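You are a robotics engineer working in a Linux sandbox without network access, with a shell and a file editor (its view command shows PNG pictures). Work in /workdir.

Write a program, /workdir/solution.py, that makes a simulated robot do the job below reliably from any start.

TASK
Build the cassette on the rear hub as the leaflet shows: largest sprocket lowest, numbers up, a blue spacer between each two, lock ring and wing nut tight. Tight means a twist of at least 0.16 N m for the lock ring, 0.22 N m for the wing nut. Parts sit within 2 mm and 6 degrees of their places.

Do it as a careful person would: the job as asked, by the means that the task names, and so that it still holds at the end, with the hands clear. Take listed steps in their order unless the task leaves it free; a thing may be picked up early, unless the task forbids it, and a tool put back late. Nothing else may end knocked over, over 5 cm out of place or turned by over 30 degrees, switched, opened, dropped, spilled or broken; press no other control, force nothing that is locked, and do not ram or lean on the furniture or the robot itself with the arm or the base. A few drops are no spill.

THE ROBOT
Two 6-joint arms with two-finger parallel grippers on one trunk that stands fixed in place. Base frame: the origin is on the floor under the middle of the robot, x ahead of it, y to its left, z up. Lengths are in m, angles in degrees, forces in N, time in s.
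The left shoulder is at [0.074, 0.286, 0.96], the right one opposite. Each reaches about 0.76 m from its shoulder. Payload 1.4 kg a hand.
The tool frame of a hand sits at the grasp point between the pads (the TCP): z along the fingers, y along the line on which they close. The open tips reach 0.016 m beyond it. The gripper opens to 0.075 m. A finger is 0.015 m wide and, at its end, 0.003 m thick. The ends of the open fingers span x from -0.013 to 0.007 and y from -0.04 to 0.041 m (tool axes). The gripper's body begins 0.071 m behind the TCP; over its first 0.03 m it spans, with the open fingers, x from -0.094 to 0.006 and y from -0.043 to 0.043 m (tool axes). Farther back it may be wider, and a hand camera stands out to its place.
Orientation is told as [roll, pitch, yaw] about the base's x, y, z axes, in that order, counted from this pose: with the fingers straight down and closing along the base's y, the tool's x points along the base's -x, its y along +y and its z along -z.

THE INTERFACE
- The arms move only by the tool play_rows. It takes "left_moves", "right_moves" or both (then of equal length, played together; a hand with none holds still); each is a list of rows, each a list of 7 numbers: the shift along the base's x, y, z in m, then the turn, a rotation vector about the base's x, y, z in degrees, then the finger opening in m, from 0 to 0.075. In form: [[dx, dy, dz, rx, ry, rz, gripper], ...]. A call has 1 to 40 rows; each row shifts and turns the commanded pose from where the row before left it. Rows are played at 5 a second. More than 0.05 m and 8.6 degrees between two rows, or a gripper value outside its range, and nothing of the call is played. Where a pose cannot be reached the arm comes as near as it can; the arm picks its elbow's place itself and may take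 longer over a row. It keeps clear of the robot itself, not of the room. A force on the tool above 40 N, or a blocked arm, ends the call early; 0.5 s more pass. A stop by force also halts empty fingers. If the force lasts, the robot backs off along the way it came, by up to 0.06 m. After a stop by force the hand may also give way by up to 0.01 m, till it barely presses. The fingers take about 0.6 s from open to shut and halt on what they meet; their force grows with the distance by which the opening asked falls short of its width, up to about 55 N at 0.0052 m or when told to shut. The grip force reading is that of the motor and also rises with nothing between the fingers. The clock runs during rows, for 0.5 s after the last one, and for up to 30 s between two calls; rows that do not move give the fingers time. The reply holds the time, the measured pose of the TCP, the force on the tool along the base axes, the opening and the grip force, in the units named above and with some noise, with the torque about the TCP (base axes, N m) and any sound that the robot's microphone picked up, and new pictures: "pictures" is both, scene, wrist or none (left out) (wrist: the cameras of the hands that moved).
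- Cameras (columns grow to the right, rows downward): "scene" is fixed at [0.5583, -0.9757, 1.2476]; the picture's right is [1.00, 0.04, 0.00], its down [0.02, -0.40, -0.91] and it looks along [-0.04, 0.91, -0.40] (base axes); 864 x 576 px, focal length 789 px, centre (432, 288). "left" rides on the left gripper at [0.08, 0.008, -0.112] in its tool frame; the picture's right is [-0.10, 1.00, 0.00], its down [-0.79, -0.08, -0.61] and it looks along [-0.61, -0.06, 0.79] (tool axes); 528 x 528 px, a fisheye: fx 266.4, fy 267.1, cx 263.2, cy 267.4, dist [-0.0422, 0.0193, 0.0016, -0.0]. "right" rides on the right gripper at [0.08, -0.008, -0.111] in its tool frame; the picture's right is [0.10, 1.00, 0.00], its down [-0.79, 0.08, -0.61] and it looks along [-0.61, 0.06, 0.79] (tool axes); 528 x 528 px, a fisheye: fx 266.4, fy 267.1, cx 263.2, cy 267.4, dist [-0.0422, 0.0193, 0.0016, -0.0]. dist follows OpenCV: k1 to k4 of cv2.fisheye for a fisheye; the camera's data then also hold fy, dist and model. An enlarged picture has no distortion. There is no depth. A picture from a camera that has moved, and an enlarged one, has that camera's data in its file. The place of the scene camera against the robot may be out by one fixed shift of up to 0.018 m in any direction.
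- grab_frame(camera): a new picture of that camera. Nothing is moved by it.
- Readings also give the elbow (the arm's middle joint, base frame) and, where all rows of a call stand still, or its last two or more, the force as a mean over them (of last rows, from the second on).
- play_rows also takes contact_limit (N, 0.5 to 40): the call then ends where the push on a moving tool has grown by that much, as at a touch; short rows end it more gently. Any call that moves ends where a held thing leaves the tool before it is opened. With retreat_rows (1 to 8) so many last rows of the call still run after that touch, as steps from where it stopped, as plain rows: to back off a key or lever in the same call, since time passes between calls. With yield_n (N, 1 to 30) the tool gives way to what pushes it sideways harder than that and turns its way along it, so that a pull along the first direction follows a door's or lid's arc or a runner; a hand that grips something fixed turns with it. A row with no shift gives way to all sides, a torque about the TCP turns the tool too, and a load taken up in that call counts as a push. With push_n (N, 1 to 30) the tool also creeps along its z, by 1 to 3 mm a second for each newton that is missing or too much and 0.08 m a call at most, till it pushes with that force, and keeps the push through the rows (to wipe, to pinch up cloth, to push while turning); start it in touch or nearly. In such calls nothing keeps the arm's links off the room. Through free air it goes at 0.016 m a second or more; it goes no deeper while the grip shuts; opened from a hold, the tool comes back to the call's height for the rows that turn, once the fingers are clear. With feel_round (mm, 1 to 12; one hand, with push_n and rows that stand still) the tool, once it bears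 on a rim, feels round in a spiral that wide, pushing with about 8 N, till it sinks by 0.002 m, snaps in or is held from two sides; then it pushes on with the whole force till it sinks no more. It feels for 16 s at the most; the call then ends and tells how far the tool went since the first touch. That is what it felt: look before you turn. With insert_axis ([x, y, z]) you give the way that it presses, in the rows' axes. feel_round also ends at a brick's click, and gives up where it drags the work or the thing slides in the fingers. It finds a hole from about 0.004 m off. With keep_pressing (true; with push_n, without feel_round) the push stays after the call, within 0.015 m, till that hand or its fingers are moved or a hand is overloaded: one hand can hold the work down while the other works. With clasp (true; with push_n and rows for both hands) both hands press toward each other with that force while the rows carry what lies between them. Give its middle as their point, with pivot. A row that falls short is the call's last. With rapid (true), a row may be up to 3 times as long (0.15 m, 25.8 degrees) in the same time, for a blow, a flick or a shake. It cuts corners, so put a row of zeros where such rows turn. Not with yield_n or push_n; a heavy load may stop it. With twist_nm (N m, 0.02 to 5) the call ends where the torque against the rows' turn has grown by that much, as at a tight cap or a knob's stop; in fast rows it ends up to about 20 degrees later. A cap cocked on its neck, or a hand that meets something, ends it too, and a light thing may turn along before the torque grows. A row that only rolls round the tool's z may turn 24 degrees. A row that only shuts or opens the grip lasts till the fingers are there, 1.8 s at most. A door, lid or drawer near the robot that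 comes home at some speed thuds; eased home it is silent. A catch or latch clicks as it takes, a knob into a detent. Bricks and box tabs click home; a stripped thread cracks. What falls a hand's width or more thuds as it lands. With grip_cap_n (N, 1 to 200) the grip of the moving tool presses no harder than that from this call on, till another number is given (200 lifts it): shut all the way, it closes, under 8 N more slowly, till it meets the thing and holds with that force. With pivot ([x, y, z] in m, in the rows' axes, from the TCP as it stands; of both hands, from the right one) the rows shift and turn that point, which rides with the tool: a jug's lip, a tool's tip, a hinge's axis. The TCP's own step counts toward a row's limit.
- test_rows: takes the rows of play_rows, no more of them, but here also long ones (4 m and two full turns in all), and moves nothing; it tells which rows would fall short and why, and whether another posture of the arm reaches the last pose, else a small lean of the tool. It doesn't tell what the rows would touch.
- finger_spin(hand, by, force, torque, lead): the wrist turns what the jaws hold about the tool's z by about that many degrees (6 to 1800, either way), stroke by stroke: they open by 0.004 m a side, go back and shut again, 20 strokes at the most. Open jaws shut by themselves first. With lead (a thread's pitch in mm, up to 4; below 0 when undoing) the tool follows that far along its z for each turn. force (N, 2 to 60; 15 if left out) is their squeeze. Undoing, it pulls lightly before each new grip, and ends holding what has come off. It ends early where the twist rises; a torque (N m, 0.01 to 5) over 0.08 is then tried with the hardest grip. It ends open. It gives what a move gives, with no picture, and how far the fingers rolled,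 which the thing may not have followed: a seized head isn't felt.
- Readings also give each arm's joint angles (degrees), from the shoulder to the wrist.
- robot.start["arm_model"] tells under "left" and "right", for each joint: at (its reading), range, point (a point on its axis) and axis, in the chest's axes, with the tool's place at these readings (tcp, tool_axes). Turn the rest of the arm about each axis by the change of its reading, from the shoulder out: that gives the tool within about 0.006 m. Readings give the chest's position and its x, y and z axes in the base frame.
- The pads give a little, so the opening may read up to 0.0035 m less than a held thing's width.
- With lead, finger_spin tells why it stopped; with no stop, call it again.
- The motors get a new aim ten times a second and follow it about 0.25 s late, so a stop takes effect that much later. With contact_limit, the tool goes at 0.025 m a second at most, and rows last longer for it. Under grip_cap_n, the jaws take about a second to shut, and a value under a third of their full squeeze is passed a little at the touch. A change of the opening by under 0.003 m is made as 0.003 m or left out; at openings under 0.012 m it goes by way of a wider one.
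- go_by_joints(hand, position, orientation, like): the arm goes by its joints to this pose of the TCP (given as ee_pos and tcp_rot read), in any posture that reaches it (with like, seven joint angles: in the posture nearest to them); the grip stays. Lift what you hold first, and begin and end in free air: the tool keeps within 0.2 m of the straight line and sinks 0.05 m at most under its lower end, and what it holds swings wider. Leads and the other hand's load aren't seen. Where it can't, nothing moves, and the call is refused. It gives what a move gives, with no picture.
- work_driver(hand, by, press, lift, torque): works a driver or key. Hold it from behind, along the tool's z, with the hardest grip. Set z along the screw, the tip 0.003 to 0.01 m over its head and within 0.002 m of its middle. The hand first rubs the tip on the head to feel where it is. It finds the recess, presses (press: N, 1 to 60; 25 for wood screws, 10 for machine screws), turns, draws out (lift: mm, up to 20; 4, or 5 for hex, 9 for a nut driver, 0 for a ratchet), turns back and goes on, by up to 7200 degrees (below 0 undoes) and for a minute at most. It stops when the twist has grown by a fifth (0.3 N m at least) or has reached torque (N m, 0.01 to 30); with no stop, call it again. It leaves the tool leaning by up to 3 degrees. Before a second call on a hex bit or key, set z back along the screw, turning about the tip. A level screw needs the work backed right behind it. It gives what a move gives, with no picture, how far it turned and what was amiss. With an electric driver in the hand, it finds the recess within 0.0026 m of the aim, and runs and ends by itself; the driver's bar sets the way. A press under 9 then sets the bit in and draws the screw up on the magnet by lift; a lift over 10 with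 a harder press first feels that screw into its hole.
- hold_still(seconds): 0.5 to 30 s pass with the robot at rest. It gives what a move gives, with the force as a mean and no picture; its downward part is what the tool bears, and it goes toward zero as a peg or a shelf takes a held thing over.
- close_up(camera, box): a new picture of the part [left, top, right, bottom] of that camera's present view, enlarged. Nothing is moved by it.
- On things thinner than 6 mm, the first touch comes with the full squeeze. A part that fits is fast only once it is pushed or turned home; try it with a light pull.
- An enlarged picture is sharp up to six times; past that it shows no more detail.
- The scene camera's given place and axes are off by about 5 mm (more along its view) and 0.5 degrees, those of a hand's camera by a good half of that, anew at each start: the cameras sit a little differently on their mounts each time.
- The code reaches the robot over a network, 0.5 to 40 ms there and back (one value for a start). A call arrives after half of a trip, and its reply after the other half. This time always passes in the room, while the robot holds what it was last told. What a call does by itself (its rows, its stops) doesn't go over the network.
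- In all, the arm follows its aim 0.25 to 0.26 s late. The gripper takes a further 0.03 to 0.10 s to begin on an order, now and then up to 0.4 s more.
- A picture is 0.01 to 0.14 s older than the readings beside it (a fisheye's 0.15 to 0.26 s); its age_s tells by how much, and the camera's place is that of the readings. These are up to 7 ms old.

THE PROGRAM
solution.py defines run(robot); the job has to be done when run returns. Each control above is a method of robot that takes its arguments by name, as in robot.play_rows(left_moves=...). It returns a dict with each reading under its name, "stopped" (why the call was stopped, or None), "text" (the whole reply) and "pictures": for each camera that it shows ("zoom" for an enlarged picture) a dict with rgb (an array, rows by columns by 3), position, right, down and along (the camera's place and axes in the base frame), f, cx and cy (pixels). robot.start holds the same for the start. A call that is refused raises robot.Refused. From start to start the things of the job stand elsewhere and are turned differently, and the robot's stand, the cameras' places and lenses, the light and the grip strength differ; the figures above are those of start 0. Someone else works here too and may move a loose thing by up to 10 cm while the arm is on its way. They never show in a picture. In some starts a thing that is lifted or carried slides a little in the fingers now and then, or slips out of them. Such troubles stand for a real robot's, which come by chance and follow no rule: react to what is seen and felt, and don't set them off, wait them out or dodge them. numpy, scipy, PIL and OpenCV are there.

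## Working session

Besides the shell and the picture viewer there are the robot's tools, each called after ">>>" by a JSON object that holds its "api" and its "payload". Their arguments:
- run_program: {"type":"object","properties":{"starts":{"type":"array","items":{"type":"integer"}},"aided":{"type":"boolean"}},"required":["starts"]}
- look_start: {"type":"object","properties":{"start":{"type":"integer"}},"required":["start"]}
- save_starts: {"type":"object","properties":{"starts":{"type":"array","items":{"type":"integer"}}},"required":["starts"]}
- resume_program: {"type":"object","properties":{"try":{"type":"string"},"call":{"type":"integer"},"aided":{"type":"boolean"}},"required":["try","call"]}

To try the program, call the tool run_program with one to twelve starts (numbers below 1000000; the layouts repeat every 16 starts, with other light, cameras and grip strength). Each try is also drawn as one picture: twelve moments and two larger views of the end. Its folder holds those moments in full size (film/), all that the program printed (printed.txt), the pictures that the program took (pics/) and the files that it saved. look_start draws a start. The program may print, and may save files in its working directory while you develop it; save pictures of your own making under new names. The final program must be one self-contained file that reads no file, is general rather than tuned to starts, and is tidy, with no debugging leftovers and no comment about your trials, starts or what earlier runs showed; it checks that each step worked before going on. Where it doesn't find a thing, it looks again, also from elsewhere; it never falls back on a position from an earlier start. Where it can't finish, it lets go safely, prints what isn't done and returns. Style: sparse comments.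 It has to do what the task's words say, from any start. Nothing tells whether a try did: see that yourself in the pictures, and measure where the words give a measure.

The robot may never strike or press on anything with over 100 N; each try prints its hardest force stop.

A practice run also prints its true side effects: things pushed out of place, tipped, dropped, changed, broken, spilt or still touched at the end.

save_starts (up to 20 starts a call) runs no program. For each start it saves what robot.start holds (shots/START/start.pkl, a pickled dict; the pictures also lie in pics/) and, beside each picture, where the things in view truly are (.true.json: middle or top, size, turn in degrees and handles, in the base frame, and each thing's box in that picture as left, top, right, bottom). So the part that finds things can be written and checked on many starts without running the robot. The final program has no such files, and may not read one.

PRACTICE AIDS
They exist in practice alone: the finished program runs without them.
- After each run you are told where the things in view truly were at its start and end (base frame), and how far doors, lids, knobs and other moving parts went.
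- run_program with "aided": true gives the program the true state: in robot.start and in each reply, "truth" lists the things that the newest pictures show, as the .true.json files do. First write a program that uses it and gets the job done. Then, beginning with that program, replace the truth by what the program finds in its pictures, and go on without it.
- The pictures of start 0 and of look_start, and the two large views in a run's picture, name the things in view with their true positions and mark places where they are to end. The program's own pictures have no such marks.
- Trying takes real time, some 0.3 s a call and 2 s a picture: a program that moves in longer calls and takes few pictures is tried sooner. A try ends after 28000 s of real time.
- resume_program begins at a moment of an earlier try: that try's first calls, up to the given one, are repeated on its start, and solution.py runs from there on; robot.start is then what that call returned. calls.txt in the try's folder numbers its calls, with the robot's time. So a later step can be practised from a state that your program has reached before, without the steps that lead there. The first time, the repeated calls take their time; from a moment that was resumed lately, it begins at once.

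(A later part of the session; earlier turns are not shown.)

```bash
cd /workdir && cat src/f_bench.py src/g_hold.py src/h_job.py
```

```text
# ---------------------------------------------------------------- the bench and what is on it

TABLE, STANDS = 0.74, 0.021
CELL, GOOD = 0.25, 0.5
CELLS = [np.array([x, y, TABLE + STANDS]) for y in (0.42, 0.17, -0.08, -0.33) for x in (0.31, 0.56)]


def post_round(points):
    middle = points.mean(0)
    return np.array([*middle[:2], np.hypot(*(points - middle)[:, :2].T).max(), points[:, 2].min(), points[:, 2].max()])


class Bench:
    """post: the pose, by its readings, from which the left hand's camera watches the hub."""

    def __init__(self, robot):
        self.arms = {name: Arm(robot, name) for name in HANDS}
        self.parts, self.built, self.stands, self.loose = all_parts(), [], [], []
        self.hub = self.post = self.hub_by_readings = None
        self.sites = {}

    @property
    def table(self):
        return TABLE if self.hub is None else self.hub.p[2] - HUB_HEIGHT

    @property
    def to_do(self):
        return self.parts[len(self.built):]

    def stack(self):
        """The hub with what is on it."""
        bodies = [Placed(body, part.place) for part in self.built[-4:] for body in part.shape.bodies]
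        lowest = [Placed(part.shape.bodies[0], part.place) for part in self.built[:-4][:1]]
        return Shape([*AXLE, *FREEHUB, *bodies, *([] if lowest else FLANGE)], BARREL + lowest)

    def room(self, arm, without=None, alone=False):
        """What is in an arm's way; a part that it is to take is not, nor what that lies on."""
        balls = np.zeros((0, 4)) if alone else balls_of(self.arms[OTHER[arm.name]])
        if self.hub is None:
            return Room(TABLE + HUB_HEIGHT + AXLE_TOP + 0.01, [], balls)
        posts = self.stands + [post_round(part.pose @ part.hull) for part in self.to_do if part.pose is not None]
        if without is not None:
            at, reach = (without.pose @ without.middle)[:2], without.radius * without.disturbed
            posts = [post for post in posts if norm(post[:2] - at) > post[2] + reach]
        posts += [post_round(self.hub @ part.place @ part.hull) for part in self.built] + [*map(post_round, self.loose)]
        posts += [np.array(post) * MM + self.hub.p[[0, 1, 2, 2, 2]] * [1, 1, 0, 1, 1] for post in HUB_POSTS]
        return Room(self.table, posts, balls)

    def go(self, arm, goal):
        """Moves through free air; the other arm makes way if it has to."""
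        arm.rest_aim()
        way = self.room(arm).route(arm, goal)
        if way is None:
            self.park(self.arms[OTHER[arm.name]])
            way = self.room(arm).route(arm, goal) or self.room(arm).route(arm, goal, 0.008)
        if way is None:
            raise Failed(f"the {arm.name} arm has no clear way")
        arm.follow(way)

    def park(self, arm):
        bearing = 35 * SIDE[arm.name]
        goal = Pose(arm.base + 0.28 * heading(bearing) + 0.08 * Z, attitude(bearing, 15))
        arm.rest_aim()
        way = self.room(arm).route(arm, goal) or self.room(arm).route(arm, goal, 0.005)
        if way is None:
            raise Failed(f"the {arm.name} arm cannot make way")
        arm.follow(way)

    def look_down_on(self, point, again=0):
        arm = min(self.arms.values(), key=lambda arm: norm(point - arm.base))
        room = self.room(arm, alone=True)
        for pose in lookouts(arm, point, [0.38], range(70 - 10 * again, 30, -5), [(0, 25, -25)[again % 3]], [12]):
            spare, gap = room.fits(arm, pose, OPEN)
            if spare > 6 and gap > 0.025:
                self.go(arm, pose)
                return arm
        return None

    def taken(self, part, pose):
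        """Whether another part is known to lie there; one that has fallen may lie on a different one."""
        return any(norm((other.pose @ other.middle - pose @ part.middle)[:2]) < other.radius + part.radius / 2 + 5 * MM
                   for other in self.to_do if other.pose is not None and (other.name == part.name or not part.disturbed))

    def scan(self, cell, wanted, again):
        """Looks over a cell for the wanted parts; gives the places where the hub may stand."""
        arm = self.look_down_on(cell, again)
        if arm is None:
            return []
        if arm.mount_score < 0.55:
            arm.calibrate()
        kinds, spots, feet, seen = [part.name for part in self.parts], [], [], []
        for dx, dy in itertools.product((-CELL / 4, CELL / 4), repeat=2):
            point = np.array([cell[0] + dx, cell[1] + dy, self.table])
            view = overhead(arm.close_up(point + 0.02 * Z + 0.125 * RING, 0), point + 0.015 * Z, 0.15)
            if self.built and self.post is None:
                guard = self.built[0]
                feet += [(0.03 * (1 - match), guesses[0].shifted(-guard.seat * Z))
                         for match, guesses in guard.spots(view, point + (HUB_HEIGHT + guard.seat) * Z, 1)]
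            feet += green_feet(view, point + 0.015 * Z)
            for part in {part.name: part for part in wanted}.values():
                for stand in [part.stand] + [3 * MM] * ((again or part.disturbed) and part.stand > 10 * MM):
                    spots += [(*spot, part) for spot in part.spots(view, point + stand * Z, kinds.count(part.name))]
        missed, read, pose = [], arm.read, arm.pose
        for _, guesses, kind in sorted(spots, key=lambda spot: -spot[0]):
            part, at = next((p for p in wanted if p.name == kind.name and p.pose is None), None), guesses[0] @ kind.middle
            if part is None or self.taken(part, guesses[0]) or any(k is kind and norm(p - at) < 0.015 for k, p in missed):
                continue
            view = arm.close_up(at, part.shape.radius + 0.018)
            fit = part.find([view], guesses, 0.018, 3, [arm.blind()])
            if fit.score > GOOD and part.stands_out(view, fit.pose):
                part.pose = fit.pose
                seen.append((part, arm.pose.inv @ fit.pose))
            else:
                missed.append((kind, at))
        for part, held in seen:
            if part.height < 5 * MM and part.pose.tilt < 6 and not part.disturbed:
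                arm.learn_tilt(arm.pose @ held, 0.04 / part.radius)
        for part, held in seen:
            part.pose = arm.pose @ held
        return [(misfit, arm.corrected(read) @ pose.inv @ foot) for misfit, foot in feet]

    def survey(self, parts, near=None):
        """Looks for these parts, and for the hub if it is lost, going over the bench up to three times."""
        for again in range(3):
            feet = []
            for cell in CELLS if near is None else sorted(CELLS, key=lambda cell: norm(cell - near)):
                wanted = [part for part in parts if part.pose is None]
                if wanted or self.post is None and not any(misfit < 0.012 for misfit, _ in feet):
                    feet += self.scan(cell, wanted, again)
            for _, guess in sorted(feet, key=lambda foot: foot[0])[:4]:
                if self.post is None:
                    self.find_hub(guess)
            if self.post is not None and all(part.pose is not None for part in parts):
                break
        self.line_up()
        if self.post is None or parts and parts[0].pose is None:
            raise Failed("cannot find the " + ("hub" if self.post is None else parts[0].name))

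    def line_up(self):
        """The sprockets lie in line with their rails; the 16-tooth one, which repeats in no turn, tells how."""
        railed = [part for part in self.to_do if isinstance(part, Sprocket) and part.railed and part.pose is not None]
        for part in railed:
            part.pose = part.nearest(part.pose, railed[-1].pose)

    def choose_post(self, point):
        """A pose from which the left camera sees all of a hub whose top is at this point."""
        eye = self.arms["left"]
        room = self.room(eye, alone=True)
        for pose in lookouts(eye, point - 0.04 * Z, (0.3, 0.34, 0.38), (45, 40, 35), (-20, 0, 25), [12]):
            spare, gap = room.fits(eye, pose, OPEN)
            if spare > 6 and gap > 0.015:
                return pose
        return None

    def hub_views(self, hub):
        eye = self.arms["left"]
        return [eye.close_up(hub @ np.array([[0, 0, AXLE_TOP], [0, 0, -0.045]]), 0.03),
                eye.close_up(hub @ (0.08 * RING + FOOT.high * Z), 0.01)]

    def foot(self):
        return Shape([FOOT], self.stack().solids)

    def find_hub(self, guess):
        eye, post = self.arms["left"], self.choose_post(guess.p)
        if post is None:
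            return
        if eye.opening < 0.06:
            eye.grip(OPEN)
        self.go(eye, post)
        views, blind, first = self.hub_views(guess), [eye.blind()], self.hub is None
        turns = [guess.yaw + quarter + turn for quarter in (0, 90) for turn in range(-9, 10, 3)]
        turns = turns if first else [self.hub.yaw + turn for turn in range(-45, 46, 3)]
        foot = locate(views[1:], self.foot(), [flat(guess.p, turn) for turn in turns], 0.03, (1, 1, 3), blind, tries=5).pose
        whole = Shape([*self.stack().bodies, *LOWER], self.stack().solids[len(self.stack().bodies):])
        fits = [locate(views, whole, [foot @ flat(0 * Z, a)], 0.008, (3, 3, 2), blind) for a in (0, 180)[:1 + first]]
        fit = max(fits, key=lambda fit: fit.score + 2 * agreement(views[0], RIBS, fit.pose, blind))
        log('HUB', '%.2f' % fit.score, brief(fit.pose))
        if fit.score > (0.4 if first else 0.3) and fit.pose.tilt < 10:
            self.post, self.hub_by_readings = eye.aim, eye.read @ eye.pose.inv @ fit.pose
            self.hub, self.sites = eye.learn_tilt(fit.pose, 0.3), {}

    def watch(self):
        """Brings the left camera to its post; gives the hub's pose from there."""
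        eye = self.arms["left"]
        if eye.opening < 0.06:
            eye.grip(OPEN)
        if norm(eye.aim.p - self.post.p) > MM:
            self.go(eye, eye.corrected(self.post))
        eye.rest()
        return eye.pose @ eye.read.inv @ self.hub_by_readings

    def check_hub(self):
        """Finds the hub anew if it no longer stands where it stood."""
        if self.post is not None:
            hub, eye = self.watch(), self.arms["left"]
            view = eye.close_up(hub @ (0.08 * RING + FOOT.high * Z), 0.01)
            fit = locate([view], self.foot(), [hub], 6 * MM, (0.1, 0.1, 2), [eye.blind()], rise=0.002 * MM)
            log('FOOT', '%.2f' % fit.score, brief(hub.inv @ fit.pose))
            if fit.score > 0.4 and norm(fit.pose.p - hub.p) < 4 * MM and abs((hub.inv @ fit.pose).yaw) < 1.5:
                return
        self.post = None
        self.find_hub(self.hub)
        if self.post is None:
            self.survey([], self.hub.p)


# ---------------------------------------------------------------- ways to hold a part

TIP_WIDTH, PAD = 11.8 * MM, np.array([0.5, 0, 11.5]) * MM


class Hold:
    """tool: the tool's pose in the part's frame. width: of what lies between the pads.

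    under: how far the fingers reach below the part.
    """

    def __init__(self, tool, width, force=25, clear=7 * MM, under=None):
        self.tool, self.width, self.force, self.opening = tool, width, force, min(OPEN, width + 2 * clear)
        self.under, self.by_faces = under or -(tool @ CORNER)[2], under is not None


def leaning(turn, lean, at, depth):
    """A tool pose with a level closing line, whose pads pass through a point and reach so deep under it."""
    slope = max(sin(lean) / cos(lean), 1e-3)
    back = depth * slope
    front = min(depth / slope, TIP_WIDTH / cos(lean) - back)
    R = attitude(turn, lean)
    return Pose(at - heading(turn) * (front - back) / 2 - depth * Z - R @ CORNER, R)


def is_wide(part):
    return part.radius > OPEN / 2


def cross_hold(part, turn, lean, dip=0.0):
    """Across the part, from above; dip is how far the fingertips may reach below it."""
    width, R = 2 * part.radius, attitude(turn, lean)
    if part.name == "sleeve":
        return Hold(Pose(19 * MM * Z - R @ PAD, R), width)
    if part.name == "wing nut":
        height, width = (18.5 * MM, 2 * part.shape.radius) if turn % 180 else (9 * MM, width)
        return Hold(Pose(height * Z - R @ PAD, R), width, 200)
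    if part.name == "lock ring":
        return Hold(leaning(turn, lean, 6 * MM * Z, 3.5 * MM), width - 1.5 * MM)
    return Hold(leaning(turn, lean, MM * Z, MM + dip), width * (cos(10) if isinstance(part, Sprocket) else 1))


def bore_hold(part, side, lean, dip):
    """With the right-hand finger in the bore and the other one at the rim."""
    inner, outer = (16.2 * MM, part.radius * cos(10)) if isinstance(part, Sprocket) else (17.6 * MM, part.radius)
    return Hold(leaning(side - 90, lean, heading(side) * (inner + outer) / 2 + MM * Z, MM + dip), outer - inner, 25, 5 * MM)


def face_hold(part, turn):
    """By the two faces, from the side."""
    depth = min(0.022, part.radius - 0.025)
    at = Z * part.height / 2 - heading(turn) * (part.radius - depth + CORNER[2])
    return Hold(Pose(at, attitude(turn, 90, 90)), part.height, 200, 5.5 * MM, 12 * MM)


def laid_low(part, pose, hold):
    """The hold for a part that lies on its side: both fingertips down at the bench."""
    tool, axis = pose @ hold.tool, pose.R[:, 2]
    tool = tool.turned(axis * wrap(atan(-tool.R[2, 1], np.cross(axis, tool.R[:, 1])[2]), 180), pose.p)
    gap = (tool @ (np.array(TIP) * MM))[:, 2].min() - (pose @ part.hull)[:, 2].min() - (0 if part.period else 2.5 * MM)
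    return Hold(pose.inv @ tool @ Pose(Z * gap / max(-tool.R[2, 2], 0.5)), hold.width, hold.force, 9 * MM)


def holds_from_above(part, pose, lean, dip):
    if isinstance(part, Tall) and pose.tilt > 60:
        return [laid_low(part, pose, cross_hold(part, turn, lean)) for turn in (90, 270)]
    if not isinstance(part, Sprocket):
        turns = (90, 270) if part.period == 180 else range(0, 360, 10)
        return [bore_hold(part, turn, lean, dip) if is_wide(part) else cross_hold(part, turn, lean, dip) for turn in turns]
    sides = [side for side in range(0, 360, 20) if not part.railed or abs(abs(wrap(side, 180)) - 43) > 10]
    if is_wide(part):
        return [bore_hold(part, side, lean, dip) for side in sides if side % SPLINE == 0]
    return [cross_hold(part, side - 90, lean, dip) for side in sides]


def strain(arm, pose):
    q, spare = inverse(arm.base, pose)
    return max(0, 18 - spare) * 2 + 0.15 * abs(q[4]) + 0.04 * abs(q[5]) if spare > 5 else np.inf


def easiest(arm, room, choices):
    """Of (poses, opening, label), the clear one that strains the arm least: (strain, label)."""
    rated = [(max(strain(arm, pose) for pose in choice[0]), choice) for choice in choices]
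    for cost, (poses, opening, label) in sorted(rated, key=lambda r: r[0]):
        if cost < np.inf and all(room.fits(arm, pose, opening)[1] > 2 * MM for pose in poses):
            return cost, label
    return np.inf, None


# ---------------------------------------------------------------- fetching a part

ABOVE = 0.045


class Carrier(Bench):
    """The arms disagree by millimetres, so each keeps its own pose of the hub: its site."""

    def __init__(self, robot):
        super().__init__(robot)
        self.arm = self.part = self.hold = self.held = self.source = self.last_seen = None
        self.yaw, self.slant, self.clearings, self.tried = 0.0, 0.0, [], []

    @property
    def site(self):
        return self.sites.get(self.arm.name, self.hub)

    def floor(self, radius):
        """The height of the topmost fitted part that reaches beyond a radius."""
        return max((p.seat + p.height for p in self.built if p.radius > radius), default=-1.0)

    def at_hub(self, pose):
        return norm(pose.p[:2] - self.hub.p[:2]) < 0.03

    def dip(self):
        """How far the fingertips are to reach below the part."""
        part = self.part
        dip = 0.0 if part.height > 5 * MM else 4.5 * MM if is_wide(part) else 2.4 * MM if part.seat > -8 * MM else 3 * MM
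        room = part.pose.p[2] - self.hub.p[2] - self.floor(part.radius) - 2.5 * MM
        return np.clip(room, 0, dip) if self.at_hub(part.pose) else dip

    def is_new(self, arm, tool):
        return not any(arm is other and norm(step(tool, before)[3:]) < 11 for other, before in self.tried)

    def best_grasp(self, pose, onward, senses=(1,)):
        """The easiest way to take the part at a pose and go on with it: (arm, pose, hold, how), or None."""
        part, dip, best = self.part, self.dip(), (np.inf, None)
        leans = range(64, 93, 4) if pose.tilt > 60 else range(28 if is_wide(part) or part.period == 180 else 16, 77, 4)
        for lean, arm in itertools.product(leans, self.arms.values()):
            if lean < best[0]:
                room = self.room(arm, part, alone=True)
                if not self.at_hub(pose):
                    room.table = (pose @ part.hull)[:, 2].min() - dip - 3 * MM
                grasps = [(way, hold) for way in part.either_way_up(pose) for sense in senses
                          for hold in holds_from_above(part, way, sense * lean, dip) if self.is_new(arm, way @ hold.tool)]
                cost, grasp = easiest(arm, room, [([way @ hold.tool, (way @ hold.tool).shifted(ABOVE * Z)], hold.opening,
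                                                   (way, hold)) for way, hold in grasps])
                if grasp:
                    more, how = onward(arm, *grasp)
                    best = min(best, (lean + max(cost, more), (arm, *grasp, how)), key=lambda b: b[0])
        return best[1]

    def onto_hub(self, arm, _, hold):
        """The strain of holding the part over the hub, and its turn and slant there."""
        part = self.part
        turns = np.arange(0, 360, SPLINE if isinstance(part, Sprocket) else 10)
        for slant in (0,) if part.mouth or hold.by_faces else range(0, 25, 6):
            tool = Pose(R=rot(-slant * hold.tool.R[:, 1])) @ hold.tool
            choices = [([self.hub @ flat(z * Z, yaw) @ tool for z in (ABOVE, part.mouth + 6 * MM)], hold.opening, yaw)
                       for yaw in turns]
            cost, yaw = easiest(arm, Room(self.table, [], []), choices)
            if cost < np.inf:
                return cost + slant + (25 if slant and not is_wide(part) else 0), (yaw, slant)
        return np.inf, None

    def plan(self):
        """Chooses arm and hold for bringing the part to the hub; tells whether there are any."""
        grasp = self.best_grasp(self.part.pose, self.onto_hub)
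        if grasp is None and self.tried:
            self.tried = []
            return self.plan()
        if grasp:
            self.arm, self.part.pose, self.hold, (self.yaw, self.slant) = grasp
        return grasp is not None

    def move_within_reach(self):
        """Puts the part down again, turned or where another one lay, so that an arm can bring it to the hub."""
        part = self.part
        middle = part.pose @ part.middle
        for turn, place in itertools.product((0, 50, -50, 100, -100, 150, -150), [middle] + self.clearings):
            move = flat(np.r_[place[:2], 0], turn) @ Pose(np.r_[-middle[:2], 0])

            def onward(arm, pose, hold):
                tool = move @ pose @ hold.tool
                return easiest(arm, self.room(arm, part, alone=True), [([tool, tool.shifted(ABOVE * Z)], hold.opening, 0)])

            senses = (1, -1) if isinstance(part, Tall) else (1,)
            grasp = self.best_grasp(move @ part.pose, self.onto_hub) and self.best_grasp(part.pose, onward, senses)
            if grasp:
                self.arm, part.pose, self.hold, _ = grasp
                self.pick()
                return self.put_down(move @ self.source)
        raise Failed(f"no arm can bring the {part.name} to the hub")

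    def find_again(self):
        """Finds the part from above the place where it was seen."""
        arm, part = self.arm, self.part
        view = arm.close_up(part.pose @ part.hull, 0.035)
        for radius, tilt in ((0.016, 3), (0.035, 10)):
            fit = part.find([view], part.turned(part.pose, 15), radius, tilt, [arm.blind()])
            if fit.score > GOOD and part.has_colour(view, fit.pose):
                twins = [p for p in self.to_do if p.name == part.name and p.pose is not None]
                min(twins, key=lambda p: norm(p.pose.p - fit.pose.p)).pose = part.pose
                part.pose = part.nearest(fit.pose, part.pose)
                return
        if not part.disturbed:  # its board may have been moved
            for other in self.to_do[1:]:
                other.pose = None
        self.lose_sight()
        raise Failed(f"the {part.name} is not where it was")

    def lose_sight(self):
        part = self.part
        self.last_seen, part.pose, part.disturbed = part.pose.p, None, True

    def look_closely(self):
        """Finds the part between the fingers; gives the tool's pose for taking it."""
        arm, part = self.arm, self.part
        view = arm.close_up(part.pose @ part.hull, 8 * MM)
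        slack = (4, 4, 4) if isinstance(part, Tall) else (2, 2, 2)
        fit = locate([view], part.shape, [part.pose], 6 * MM, np.where([1, 1, part.period], slack, 0.01), [arm.blind()])
        log('close', '%.2f' % fit.score, brief(part.pose.inv @ fit.pose))
        if fit.score < GOOD:
            raise Failed(f"the {part.name} has moved")
        part.pose = fit.pose
        return self.grasp()

    def grasp(self):
        part = self.part
        if isinstance(part, Tall) and part.pose.tilt > 60:
            self.hold = laid_low(part, part.pose, self.hold)
        return part.pose @ self.hold.tool

    def close_in(self):
        """Brings the open fingers down round the part, as deep as the hold asks or what it lies on allows."""
        arm, part, hover = self.arm, self.part, self.dip() + 4 * MM
        arm.glide(self.grasp().shifted((hover + 0.01) * Z))
        tool = self.look_closely()
        for _ in range(3):
            arm.settle(tool.shifted(hover * Z), 1.3 * MM, 2 * MM)
            tool = self.look_closely()
            if norm((tool.p - arm.pose.p)[:2]) < 1.8 * MM:
                break
        to_bench = part.period == 180 and part.pose.tilt > 60
        free = arm.sink(arm.pose.p[2] - tool.p[2] + 6 * MM * to_bench)
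        log('  sank', free, step(tool, arm.pose) * [1e3, 1e3, 1e3, 1, 1, 1])
        if not free and arm.pose.p[2] - tool.p[2] > hover:
            raise Failed(f"something keeps the fingers from the {part.name}")

    def pick(self):
        arm, part = self.arm, self.part
        arm.grip(self.hold.opening)
        self.go(arm, (part.pose @ self.hold.tool).shifted(ABOVE * Z))
        self.find_again()
        on_stand = part.height < 5 * MM and not part.disturbed
        if on_stand and part.pose.tilt < 6:
            part.pose = arm.learn_tilt(part.pose, 0.04 / part.radius)
        self.tried.append((arm, self.grasp()))
        self.close_in()
        self.source, self.held = part.pose, arm.pose.inv @ part.pose
        if isinstance(part, Tall):
            arm.grip(0, 6)
        arm.grip(0, self.hold.force)
        log('  w %.1f of %.1f' % (arm.width * 1000, self.hold.width * 1000))
        if abs(arm.width + 1.5 * MM - self.hold.width) > 3.5 * MM:
            raise Failed(f"the fingers missed the {part.name}")
        if on_stand:
            self.stands.append(np.array([*part.pose.p[:2], part.radius, 0, part.pose.p[2]]))
        elif not part.disturbed:
            self.clearings.append(part.pose @ part.middle)
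        self.lose_sight()
        arm.load = self.held @ part.hull
        arm.glide((self.source @ self.hold.tool).shifted(ABOVE * Z), 0.3)
        self.see_held(arm.close_up(arm.pose @ arm.load, 8 * MM), [])

    def put_down(self, pose):
        """Sets the held part down at a pose."""
        arm, part, tool = self.arm, self.part, pose @ self.held.inv
        self.go(arm, tool.shifted(ABOVE * Z))
        arm.settle(tool.shifted(6 * MM * Z), 1.0 * MM, 2 * MM)
        arm.sink(arm.pose.p[2] - tool.p[2] + 5 * MM)
        part.pose, self.tried = arm.pose @ self.held, []
        arm.release(self.hold.opening)
        arm.glide(tool.shifted(ABOVE * Z))

    def see_held(self, view, others):
        """Finds how the part sits in the fingers."""
        arm, part = self.arm, self.part
        guess, slack, others = arm.pose @ self.held, (4, 4, 2 if part.period else 0.01), [arm.blind(), *others]
        fit = locate([view], part.shape, [guess], 4 * MM, slack, others)
        if fit.score < 0.6:
            swung = [guess.turned(a * arm.pose.R[:, 1], arm.pose @ PAD) for a in range(-15, 16, 3)]
            fit = max(fit, locate([view], part.shape, swung, 6 * MM, slack, others, tries=8), key=lambda fit: fit.score)
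        log('  held', '%.2f' % fit.score, brief(guess.inv @ fit.pose), 'w %.1f' % (arm.width * 1000), 'corner', (fit.pose.inv @ arm.pose @ CORNER) * 1000)
        if fit.score < 0.4:
            raise Failed(f"the {part.name} is not in the fingers")
        self.held = arm.pose.inv @ fit.pose

    def tool_for(self, pose):
        """The tool's pose that brings the held part to a pose in the hub's frame."""
        return self.site @ pose @ self.held.inv

    def see_site(self, view, radius, pose):
        """Finds the hub with the working hand's camera, past the part at this pose."""
        arm, slack = self.arm, 2 if radius > 8 * MM else 0.5
        fit = locate([view], self.stack(), [self.site], radius, [slack] * 3, [arm.blind(), (self.part.shape, pose)], tries=5)
        log('  site', '%.2f' % fit.score, brief(self.site.inv @ fit.pose))
        if fit.score < 0.3:
            raise Failed("the hub is not where it was")
        self.sites[arm.name] = arm.learn_tilt(fit.pose, 0.6) if slack > 1 and fit.score > 0.6 else fit.pose

    def sight(self, radius=5 * MM):
        """The held part's pose in the hub's frame."""
        arm = self.arm
        arm.rest()
        view = arm.close_up(np.vstack([arm.pose @ arm.load, self.site @ HEAD]), radius)
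        self.see_held(view, [(self.stack(), self.site)])
        self.see_site(view, radius, arm.pose @ self.held)
        log('    at', brief(self.site.inv @ arm.pose @ self.held), arm.force)
        return self.site.inv @ arm.pose @ self.held

    def at(self, height):
        pose = flat(height * Z, self.yaw)
        return pose @ Pose(R=rot(-self.slant * self.hold.tool.R[:, 1])) if self.slant else pose

    def bring(self):
        self.go(self.arm, self.tool_for(self.at(ABOVE)))
        self.sight(0.012 if self.arm.name in self.sites else 0.03)
```

```bash
cd /workdir && cat src/i_fit.py src/j_wide.py src/k_screw.py src/m_build.py
```

```text
# ---------------------------------------------------------------- putting a part on the hub

def ramp(first, *legs):
    """Rows of numbers that run from one set to the next; a leg ends with its count of rows."""
    rows = [first]
    for *values, count in legs:
        rows += list(np.linspace(rows[-1], values, count + 1)[1:])
    return rows[1:]


class Fitter(Carrier):
    def pushing(self, pose, force):
        """Where to send the tool so that the part, held back at a pose, pushes with a force; both in the hub's frame."""
        return bent(self.arm.base, self.tool_for(pose), self.site.R @ force, self.site @ pose.p)

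    def hook(self, out, tilt, bias):
        """Dips one side of the bore past the mouth, draws it out against the wall there and levels it."""
        def tool(back, height, share, pull, press):
            pose = self.at(self.part.mouth + height * MM).shifted(bias - back * MM * out)
            return self.pushing(pose.turned(share * tilt * np.cross(out, Z)), pull * out - press * Z)

        self.arm.settle(tool(4, 6, 1, 0, 0), 1.2 * MM, 3 * MM, 3)
        self.arm.trace([tool(*row) for row in ramp(
            (4, 5, 1, 0, 0), (4, 0, 1, 0, 0, 2), (4, 0, 1, 0, 2, 3), (0, 0, 1, 0, 2, 3), (0, 0, 1, 2.5, 2, 3),
            (0, -1, 0.4, 2.5, 2, 4), (0, -2, 0, 1.5, 2, 3), (0, -4, 0, 0, 2, 4))])

    def press(self, height):
        """Presses the part down from a height, rocking it a little."""
        self.arm.trace([self.pushing(self.at(height).turned(rock * axis), -force * Z) for force, rock, axis in
                        [(2, 0, X), (3, 0, X)] + [(4, 1.2, axis) for axis in RING] + [(4, 0, X), (2, 0, X)]])

    def slide_on(self, sight, out):
        """Gets the held part's bore over the mouth and lowers it as far as there is room for the fingers."""
        arm, part, bias = self.arm, self.part, np.zeros(3)
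        under = self.hold.under if self.hold.by_faces else -(self.held.inv @ CORNER)[2]
        lowest = max(part.thread.start if part.thread else part.seat, self.floor(part.radius + MM) + under)
        deep, most = max(part.mouth - 2.5 * MM, lowest + 1.3 * MM), 3.5 if lowest > part.mouth - 4 * MM else 9
        arm.glide(self.tool_for(self.at(part.mouth + 0.011)))
        sight()
        for attempt in range(10):
            self.hook(out, min(most + 1.5 * (attempt % 2), 7 + 2 * (attempt % 3)), bias)
            found = sight()
            if deep < found.p[2] < part.mouth + 0.7 * MM and norm(found.p[:2]) < 1.2 * MM or deep < found.p[2] < part.mouth - MM:
                self.press(found.p[2])
                found = sight()
            if found.p[2] < deep and found.tilt < 5 or found.p[2] < part.mouth - 5 * MM:
                arm.glide(self.tool_for(self.at(lowest + MM)), 0.3)
                arm.settle(arm.target, 3 * MM, 2 * MM, 3)
                return
            log('  MISS', attempt)
            bias = np.clip(0.7 * bias - 0.5 * found.p * [1, 1, 0], -2.5 * MM, 2.5 * MM)
            arm.glide(self.tool_for(self.at(part.mouth + 8 * MM)), 0.15)
        raise Failed(f"the {part.name} does not go on")

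    def set_on(self):
        """Lowers a threaded part level onto its thread."""
        arm, part = self.arm, self.part
        for attempt in range(6):
            arm.glide(self.tool_for(self.at(part.mouth + 8 * MM)))
            for _ in range(4):
                if norm(self.sight().p[:2]) < 0.8 * MM:
                    break
                arm.settle(self.tool_for(self.at(part.mouth + 5 * MM)), 0.7 * MM, 2 * MM, 3)
            arm.trace([self.pushing(self.at(part.mouth + height * MM), -press * Z)
                       for height, press in ramp((4, 0), (0, 0, 3), (0, 2.5, 4), (0, 1, 2))])
            found = self.sight()
            if found.p[2] < part.mouth + 1.3 * MM and norm(found.p[:2]) < 1.5 * MM:
                return
            log('  MISS', attempt)
        raise Failed(f"the {part.name} does not go on")

    def let_go(self):
        arm = self.arm
        arm.release(self.hold.opening)
        arm.glide(arm.target.shifted(Z * (self.tool_for(self.at(ABOVE + 0.01)).p[2] - arm.target.p[2])), 0.4)

    def observe(self, guesses, radius, turned=False):
        """The part's pose in the hub's frame, as the left camera sees it from its post, or None."""
        eye, arm, part, stack = self.arms["left"], self.arms["right"], self.part, self.stack()
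        arm.rest()
        hub = self.watch()
        view = eye.close_up(hub @ np.vstack([HEAD, guesses[0] @ part.hull]), 0.01)
        hands = [eye.blind(), (hand_shape(arm.width), hub @ self.sites.get("right", self.hub).inv @ arm.pose)]
        guesses, others = [hub @ guess for guess in guesses], [*hands, (stack, hub)]
        if turned and isinstance(part, Sprocket):
            fit = part.find([view], [turn for g in guesses for turn in part.turned(g, apart=2.5 * MM)], radius, 4, others)
            fit.pose = part.nearest(fit.pose, guesses[0])
        else:
            fit = locate([view], part.shape, guesses, radius, (4, 4, 4), others, tries=5)
        under = locate([view], stack, [hub], 4 * MM, (0.01, 0.01, 0.3), [*hands, (part.shape, fit.pose)], rise=0.002 * MM)
        log('  eye', '%.2f %.2f' % (fit.score, under.score), brief(under.pose.inv @ fit.pose), 'hub', (hub.inv @ under.pose).p * 1000, arm.force)
        return under.pose.inv @ fit.pose if fit.score > GOOD and part.has_colour(view, fit.pose) else None

    def on_axis(self, pose, camera=None):
        """The pose slid toward the hub's axis along the line of sight, as far as that may be out."""
        eye = self.arms["left"]
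        ray = unit(pose.p - (self.hub_by_readings.inv @ (eye.read @ eye.mount).p if camera is None else camera))
        return pose.shifted(ray * np.clip(-(pose.p[:2] @ ray[:2]) / (ray[:2] @ ray[:2]), -4 * MM, 4 * MM))


# ---------------------------------------------------------------- plates wider than the jaws

class Plater(Fitter):
    """A finger in its bore keeps a plate off the freehub, so it is hung there and taken again by its faces."""

    def hanging(self, turn, tilt=None):
        """The plate as it hangs on the axle or leans on the stack, low side toward a turn in the hub's frame."""
        tilt = tilt or np.degrees(np.arcsin(np.clip(-self.floor(0.03) / (self.part.radius + 9 * MM), 0, sin(47.5))))
        return flat(6 * MM * heading(turn) - 0.13 * MM * tilt * Z, self.yaw).turned(tilt * heading(turn + 90))

    def plan_side(self):
        """The way, in the hub's frame, that the hand which takes the hanging part is to point."""
        arm, part = self.arms["right"], self.part
        ahead = azimuth(self.hub.p - arm.base) - self.hub.yaw
        if not is_wide(part):
            return (ahead + azimuth(self.hub.p - self.arms["left"].base) - self.hub.yaw) / 2
        choices = [([self.hub @ pose @ face_hold(part, turn - self.yaw).tool
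                     for pose in (self.hanging(turn), flat(0 * Z, self.yaw))], 0.03, turn)
                   for turn in ahead + np.arange(-20, 51, 5)]
        turn = easiest(arm, Room(self.table, [], []), choices)[1]
        if turn is None:
            raise Failed("the right hand cannot lie level at the hub")
        return turn

    def hang(self):
        arm, side = self.arm, self.plan_side()
        goal = self.at(self.hold.under + (3 + 12 * sin(self.slant)) * MM).shifted(5.5 * MM * heading(side))
        arm.glide(self.tool_for(goal.shifted(8 * MM * Z)))
        self.sight()
        arm.settle(self.tool_for(goal), 1.2 * MM)
        self.let_go()
        self.slant = 0.0
        return self.hanging(side)

    def follow_plate(self):
        """The pose, in the hub's frame, of the plate that the right hand holds by its faces."""
        self.arm.rest()
        guess = self.site.inv @ self.arm.pose @ self.held
        found = self.observe([guess], 6 * MM) or self.observe(
            [guess.turned(tilt * axis) for axis in RING for tilt in (0, 3, 6, 9)], 0.012, turned=True)
        if found is None:
            raise Failed(f"the {self.part.name} is not in the fingers")
        self.held = self.arm.pose.inv @ self.site @ found
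        return found

    def take_by_faces(self, pose):
        arm = self.arm = self.arms["right"]
        part, room = self.part, Room(self.table, [], [])
        holds = [face_hold(part, turn) for turn in range(0, 360, 5)]
        hold = self.hold = easiest(arm, room, [([self.site @ pose @ h.tool], 0.03, h) for h in holds
                                               if (pose @ h.tool).R[2, 2] < -0.6 * sin(pose.tilt)])[1]
        if hold is None:
            raise Failed(f"the {part.name} hangs out of reach")
        self.yaw, self.slant = self.onto_hub(arm, pose, hold)[1] or (pose.yaw - wrap(pose.yaw, SPLINE), 0.0)

        def back(distance):
            return self.site @ pose @ hold.tool @ Pose(-distance * Z)

        arm.grip(0.024)
        self.loose = [self.hub @ pose @ part.hull]
        self.go(arm, back(0.075))
        self.loose = []
        for radius, distance in ((0.015 if "right" in self.sites else 0.03, 0.035), (6 * MM, 0)):
            self.see_site(arm.close_up(self.site @ HEAD, radius + 0.01), radius, self.site @ pose)
            arm.settle(back(distance), 2.5 * MM, 3 * MM)
        arm.grip(0, hold.force)
        log('  w %.1f' % (arm.width * 1000))
        self.held = arm.pose.inv @ self.site @ pose
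        arm.load = self.held @ part.hull

    def level(self):
        """Lifts the plate off the freehub's top, levels it and turns it to the splines."""
        arm, hanging = self.arm, self.follow_plate()
        clear, stages = flat(3 * MM * unit(hanging.R[:, 2] * [1, 1, 0]) + 0.012 * Z, hanging.yaw), int(hanging.tilt / 14) + 1
        for stage in range(stages):
            arm.follow([self.tool_for(between(hanging, clear, (stage + t) / stages)) for t in (0.5, 1)], 0.6)
            found = self.follow_plate()
        if found.p[2] < 2 * MM:
            arm.glide(self.tool_for(clear.shifted(3 * MM * Z)))
            if self.follow_plate().p[2] < MM:
                raise Failed(f"the {self.part.name} is caught on the freehub")
        arm.follow([self.tool_for(between(clear, self.at(0.011), t)) for t in np.linspace(0, 1, 8)], 0.6)
        arm.settle(arm.target, 3 * MM, 3 * MM)

    def draw_out(self):
        arm = self.arm
        arm.release(self.hold.opening)
        arm.glide(arm.target @ Pose(-0.075 * Z), 0.3)

    def lay_on(self, pose):
        self.take_by_faces(pose)
        self.level()
        self.slide_on(self.follow_plate, -unit((self.at(0) @ self.hold.tool).R[:, 2] * [1, 1, 0]))
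        self.follow_plate()
        self.draw_out()


# ---------------------------------------------------------------- threads

class Screwer(Plater):
    def plan_strokes(self):
        """The arm and lean for the longest strokes, and how the hand points at their ends, in the hub's frame."""
        part, best = self.part, (0,)
        for arm, lean in itertools.product(self.arms.values(), range(10, 61, 5)):
            ahead, tool, half = azimuth(self.hub.p - arm.base) - self.hub.yaw, cross_hold(part, 0, lean).tool, 0
            while half < 95 and inverse(arm.base, self.hub @ flat(part.seat * Z, ahead + half + 5) @ tool)[1] > 5:
                half += 5
            gain = 2 * half if part.period < 180 else 90 * ((2 * half - 5) // 90) + half / 5
            if gain > 30:
                best = max(best, (gain - lean / 2 + 30, arm, lean, ahead + half, ahead - half), key=lambda b: b[0])
        if not best[0]:
            raise Failed(f"no arm can turn the {part.name}")
        return best[1:]

    def see_on_thread(self, pose, radius):
        """Looks between the open fingers at the part on its thread; gives its pose in the hub's frame."""
        arm, part = self.arm, self.part
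        view = arm.close_up(self.site @ np.vstack([HEAD, pose @ part.hull]), radius)
        self.see_site(view, radius, self.site @ pose)
        guesses = [self.site @ turn for turn in part.turned(pose, 25)]
        fit = locate([view], part.shape, guesses, 3 * MM, (2, 2, 5), [arm.blind(), (self.stack(), self.site)])
        found = self.on_axis(self.site.inv @ part.nearest(fit.pose, self.site @ pose), self.site.inv @ view.pose.p)
        log('  thread', '%.2f' % fit.score, brief(found))
        if fit.score < 0.4 or not self.is_on_thread(found):
            raise Failed(f"the {part.name} is not on its thread")
        return flat(found.p[2] * Z, found.yaw)

    def is_on_thread(self, pose):
        return norm(pose.p[:2]) < 1.8 * MM and pose.tilt < 5 and pose.p[2] < self.part.thread.start + 1.2 * MM

    def twist(self, pose, angle, rate, limit):
        """Turns the gripped part clockwise; gives how far the fingers went, and whether the twist stopped them."""
        arm, before = self.arm, self.arm.read
        path = [self.site @ flat(pose.p - a / 360 * self.part.thread.pitch * Z, pose.yaw - a) @ self.hold.tool
                for a in np.linspace(0, angle, int(angle / rate) + 2)[1:]]
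        arm.trace(path, twist_nm=limit)
        turned = -wrap((flat(0 * Z) @ Pose(R=arm.read.R @ before.R.T)).yaw + angle / 2) + angle / 2
        log('  twist', '%.0f of %.0f' % (turned, angle), arm.stopped, arm.force, arm.torque, 'w %.1f' % (arm.width * 1000))
        return turned, "torque" in (arm.stopped or "")

    def screw(self, pose):
        """Runs the part down its thread stroke by stroke and tightens it; gives its pose in the hub's frame."""
        part, (_, pitch, tight) = self.part, self.part.thread
        self.arm, lean, first, last = self.plan_strokes()
        arm, opening, stops, pointing = self.arm, 2 * part.shape.radius + 0.016, 0, None
        log('STROKES', arm.name, lean, first - last)

        def tool(turn, grip=0):
            return self.site @ flat(pose.p, turn - grip) @ cross_hold(part, grip, lean).tool

        arm.grip(opening)
        self.loose = [self.hub @ pose @ part.hull]
        self.go(arm, tool(first).shifted(0.03 * Z))
        self.loose = []
        pose = self.see_on_thread(pose, 0.012 if arm.name in self.sites else 0.03)
        arm.glide(tool(first))
        for _ in range(60):
            start = first - (first - pose.yaw) % 90 if part.period == 180 else first
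            if stops:
                start = start - 90 if start - 90 > last + 30 else start
            grip = int(round(start - pose.yaw)) % 360 if part.period == 180 else 0
            arm.follow([tool(turn, grip) for turn in np.linspace(pointing or first, start, 12)])
            pose = self.see_on_thread(pose, 5 * MM)
            pose = pose if part.period == 180 else flat(pose.p, start)
            self.hold = cross_hold(part, grip, lean)
            arm.settle(self.site @ pose @ self.hold.tool, 1.3 * MM, 1.8 * MM, 3)
            arm.grip(0, 45 if stops else 22)
            angle = start - last
            turned, stopped = self.twist(pose, angle, 1.5, tight + 0.12) if stops else self.twist(pose, angle, 7, 0.15)
            arm.grip(opening)
            pointing, pose = start - turned, flat(pose.p - turned / 360 * pitch * Z, pose.yaw - turned)
            stops = stops + 1 if stopped else 0
            if stops > 2 and pose.p[2] < part.seat + 1.2 * MM:
                arm.glide(arm.target.shifted(ABOVE * Z))
                return pose
        raise Failed(f"the {part.name} does not get tight")


# ---------------------------------------------------------------- the job

class Builder(Screwer):
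    """delivered: whether the part has been on its way to the hub. expected: its pose there."""

    delivered, expected = False, None

    def fetch(self):
        """Takes the part from where it lies and lets it go on the hub; gives the pose that it should have there."""
        part = self.part
        if not self.plan():
            self.move_within_reach()
            return None
        log('=====', part.name, self.arm.name, 'lean %.0f' % np.degrees(np.arccos(-self.hold.tool.R[2, 2])), 'yaw', self.yaw, 'slant', self.slant)
        self.pick()
        self.delivered = True
        self.bring()
        if is_wide(part) or self.slant:
            return self.hang()
        if part.name == "lock ring":
            self.set_on()
        else:
            self.slide_on(self.sight, unit(self.site.R.T @ (self.site.p - self.arm.base) * [1, 1, 0]))
        self.let_go()
        return self.at(part.thread.start if part.thread else part.seat)

    def places_to_look(self):
        """Sets of poses that the part may have on the hub, the likeliest first."""
        part = self.part
        if self.expected:
            yield [self.expected]
        if part.thread:
            yield [turn for z in (part.seat, part.thread.start) for turn in part.turned(flat(z * Z), apart=2.5 * MM)]
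        for sides in (range(-45, 46, 9), range(54, 180, 12), range(180, 307, 12)) if not part.mouth else ():
            side, tilt = self.plan_side(), self.hanging(0).tilt
            yield [self.hanging(side + turn, tilt + more) for turn in sides for more in (-5, 0, 5, 10) if tilt + more < 53]
        yield [flat(z * Z, self.yaw).turned(10 * axis) for z in np.linspace(part.seat, part.mouth, 5) for axis in (0 * Z, *RING)]

    def inspect(self):
        """The part's pose in the hub's frame, or None if it is not on the hub."""
        for guesses in self.places_to_look():
            found = self.observe(guesses, 7 * MM, turned=True)
            if found and self.on_axis(found).p[2] > self.part.seat - 2 * MM:
                return found
        return None

    def search_bench(self):
        near, self.last_seen = self.last_seen, None
        self.survey([part for part in self.to_do if part.pose is None], near)

    def advance(self):
        """Takes the next step with the part; tells whether it is in its place."""
        part = self.part
        if part.pose is not None:
            self.expected = self.fetch()
            return False
        found = self.inspect() if self.delivered else None
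        if found is None:
            log('NOT ON HUB')
            self.search_bench()
            return False
        centred = self.on_axis(found)
        log('SEAT', part.name, brief(centred.shifted(-part.seat * Z)))
        if part.thread and self.is_on_thread(centred):
            centred = self.screw(flat(centred.p[2] * Z, centred.yaw))
        elif part.thread or abs(centred.p[2] - part.seat) > 1.3 * MM or centred.tilt > 3.5:
            self.expected = found
            if is_wide(part):
                self.lay_on(found)
                self.expected = self.at(part.seat)
            else:
                part.pose = self.hub @ found
            return False
        part.place = flat(part.seat * Z, centred.yaw)
        return True

    def free_hand(self):
        """Lets go of whatever is held, where that does no harm, and draws back."""
        arm = self.arm
        if arm is None:
            return
        arm.rest_aim()
        if len(arm.load) and self.hold.by_faces:
            return self.draw_out()
        if len(arm.load) and arm.width > self.hold.width - 8 * MM:
            at = self.site.inv @ arm.pose @ self.held
            if at.p[2] > AXLE_TOP + 5 * MM or norm(at.p[:2]) > 0.02:
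                return self.put_down(self.source)
        arm.release(max(arm.opening, self.hold.opening))
        arm.glide(arm.target.shifted(ABOVE * Z), 0.3)

    def mount(self, part):
        self.part, self.expected, self.delivered, self.tried, failures, clear = part, None, False, [], 0, True
        for _ in range(30):
            try:
                if not clear:
                    self.free_hand()
                    if self.delivered:
                        self.check_hub()
                    clear = True
                if self.advance():
                    self.built.append(part)
                    return
            except Failed as trouble:
                log('TROUBLE', trouble)
                failures, clear = failures + (3 if "cannot find" in str(trouble) else 1), False
                if failures > 8:
                    raise
        raise Failed(f"the {part.name} does not stay in its place")

    def stand_back(self):
        for move in (self.free_hand, *[functools.partial(self.park, arm) for arm in self.arms.values()]):
            try:
                move()
            except Failed as trouble:
                print("Cannot stand back:", trouble)


def run(robot):
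    builder = Builder(robot)
    try:
        builder.survey(builder.parts)
        for part in builder.parts:
            builder.mount(part)
        print("The cassette is built.")
    except Exception as trouble:
        print(f"Stopped: {trouble}. Not done:", ", ".join(part.name for part in builder.to_do))
    builder.stand_back()
```

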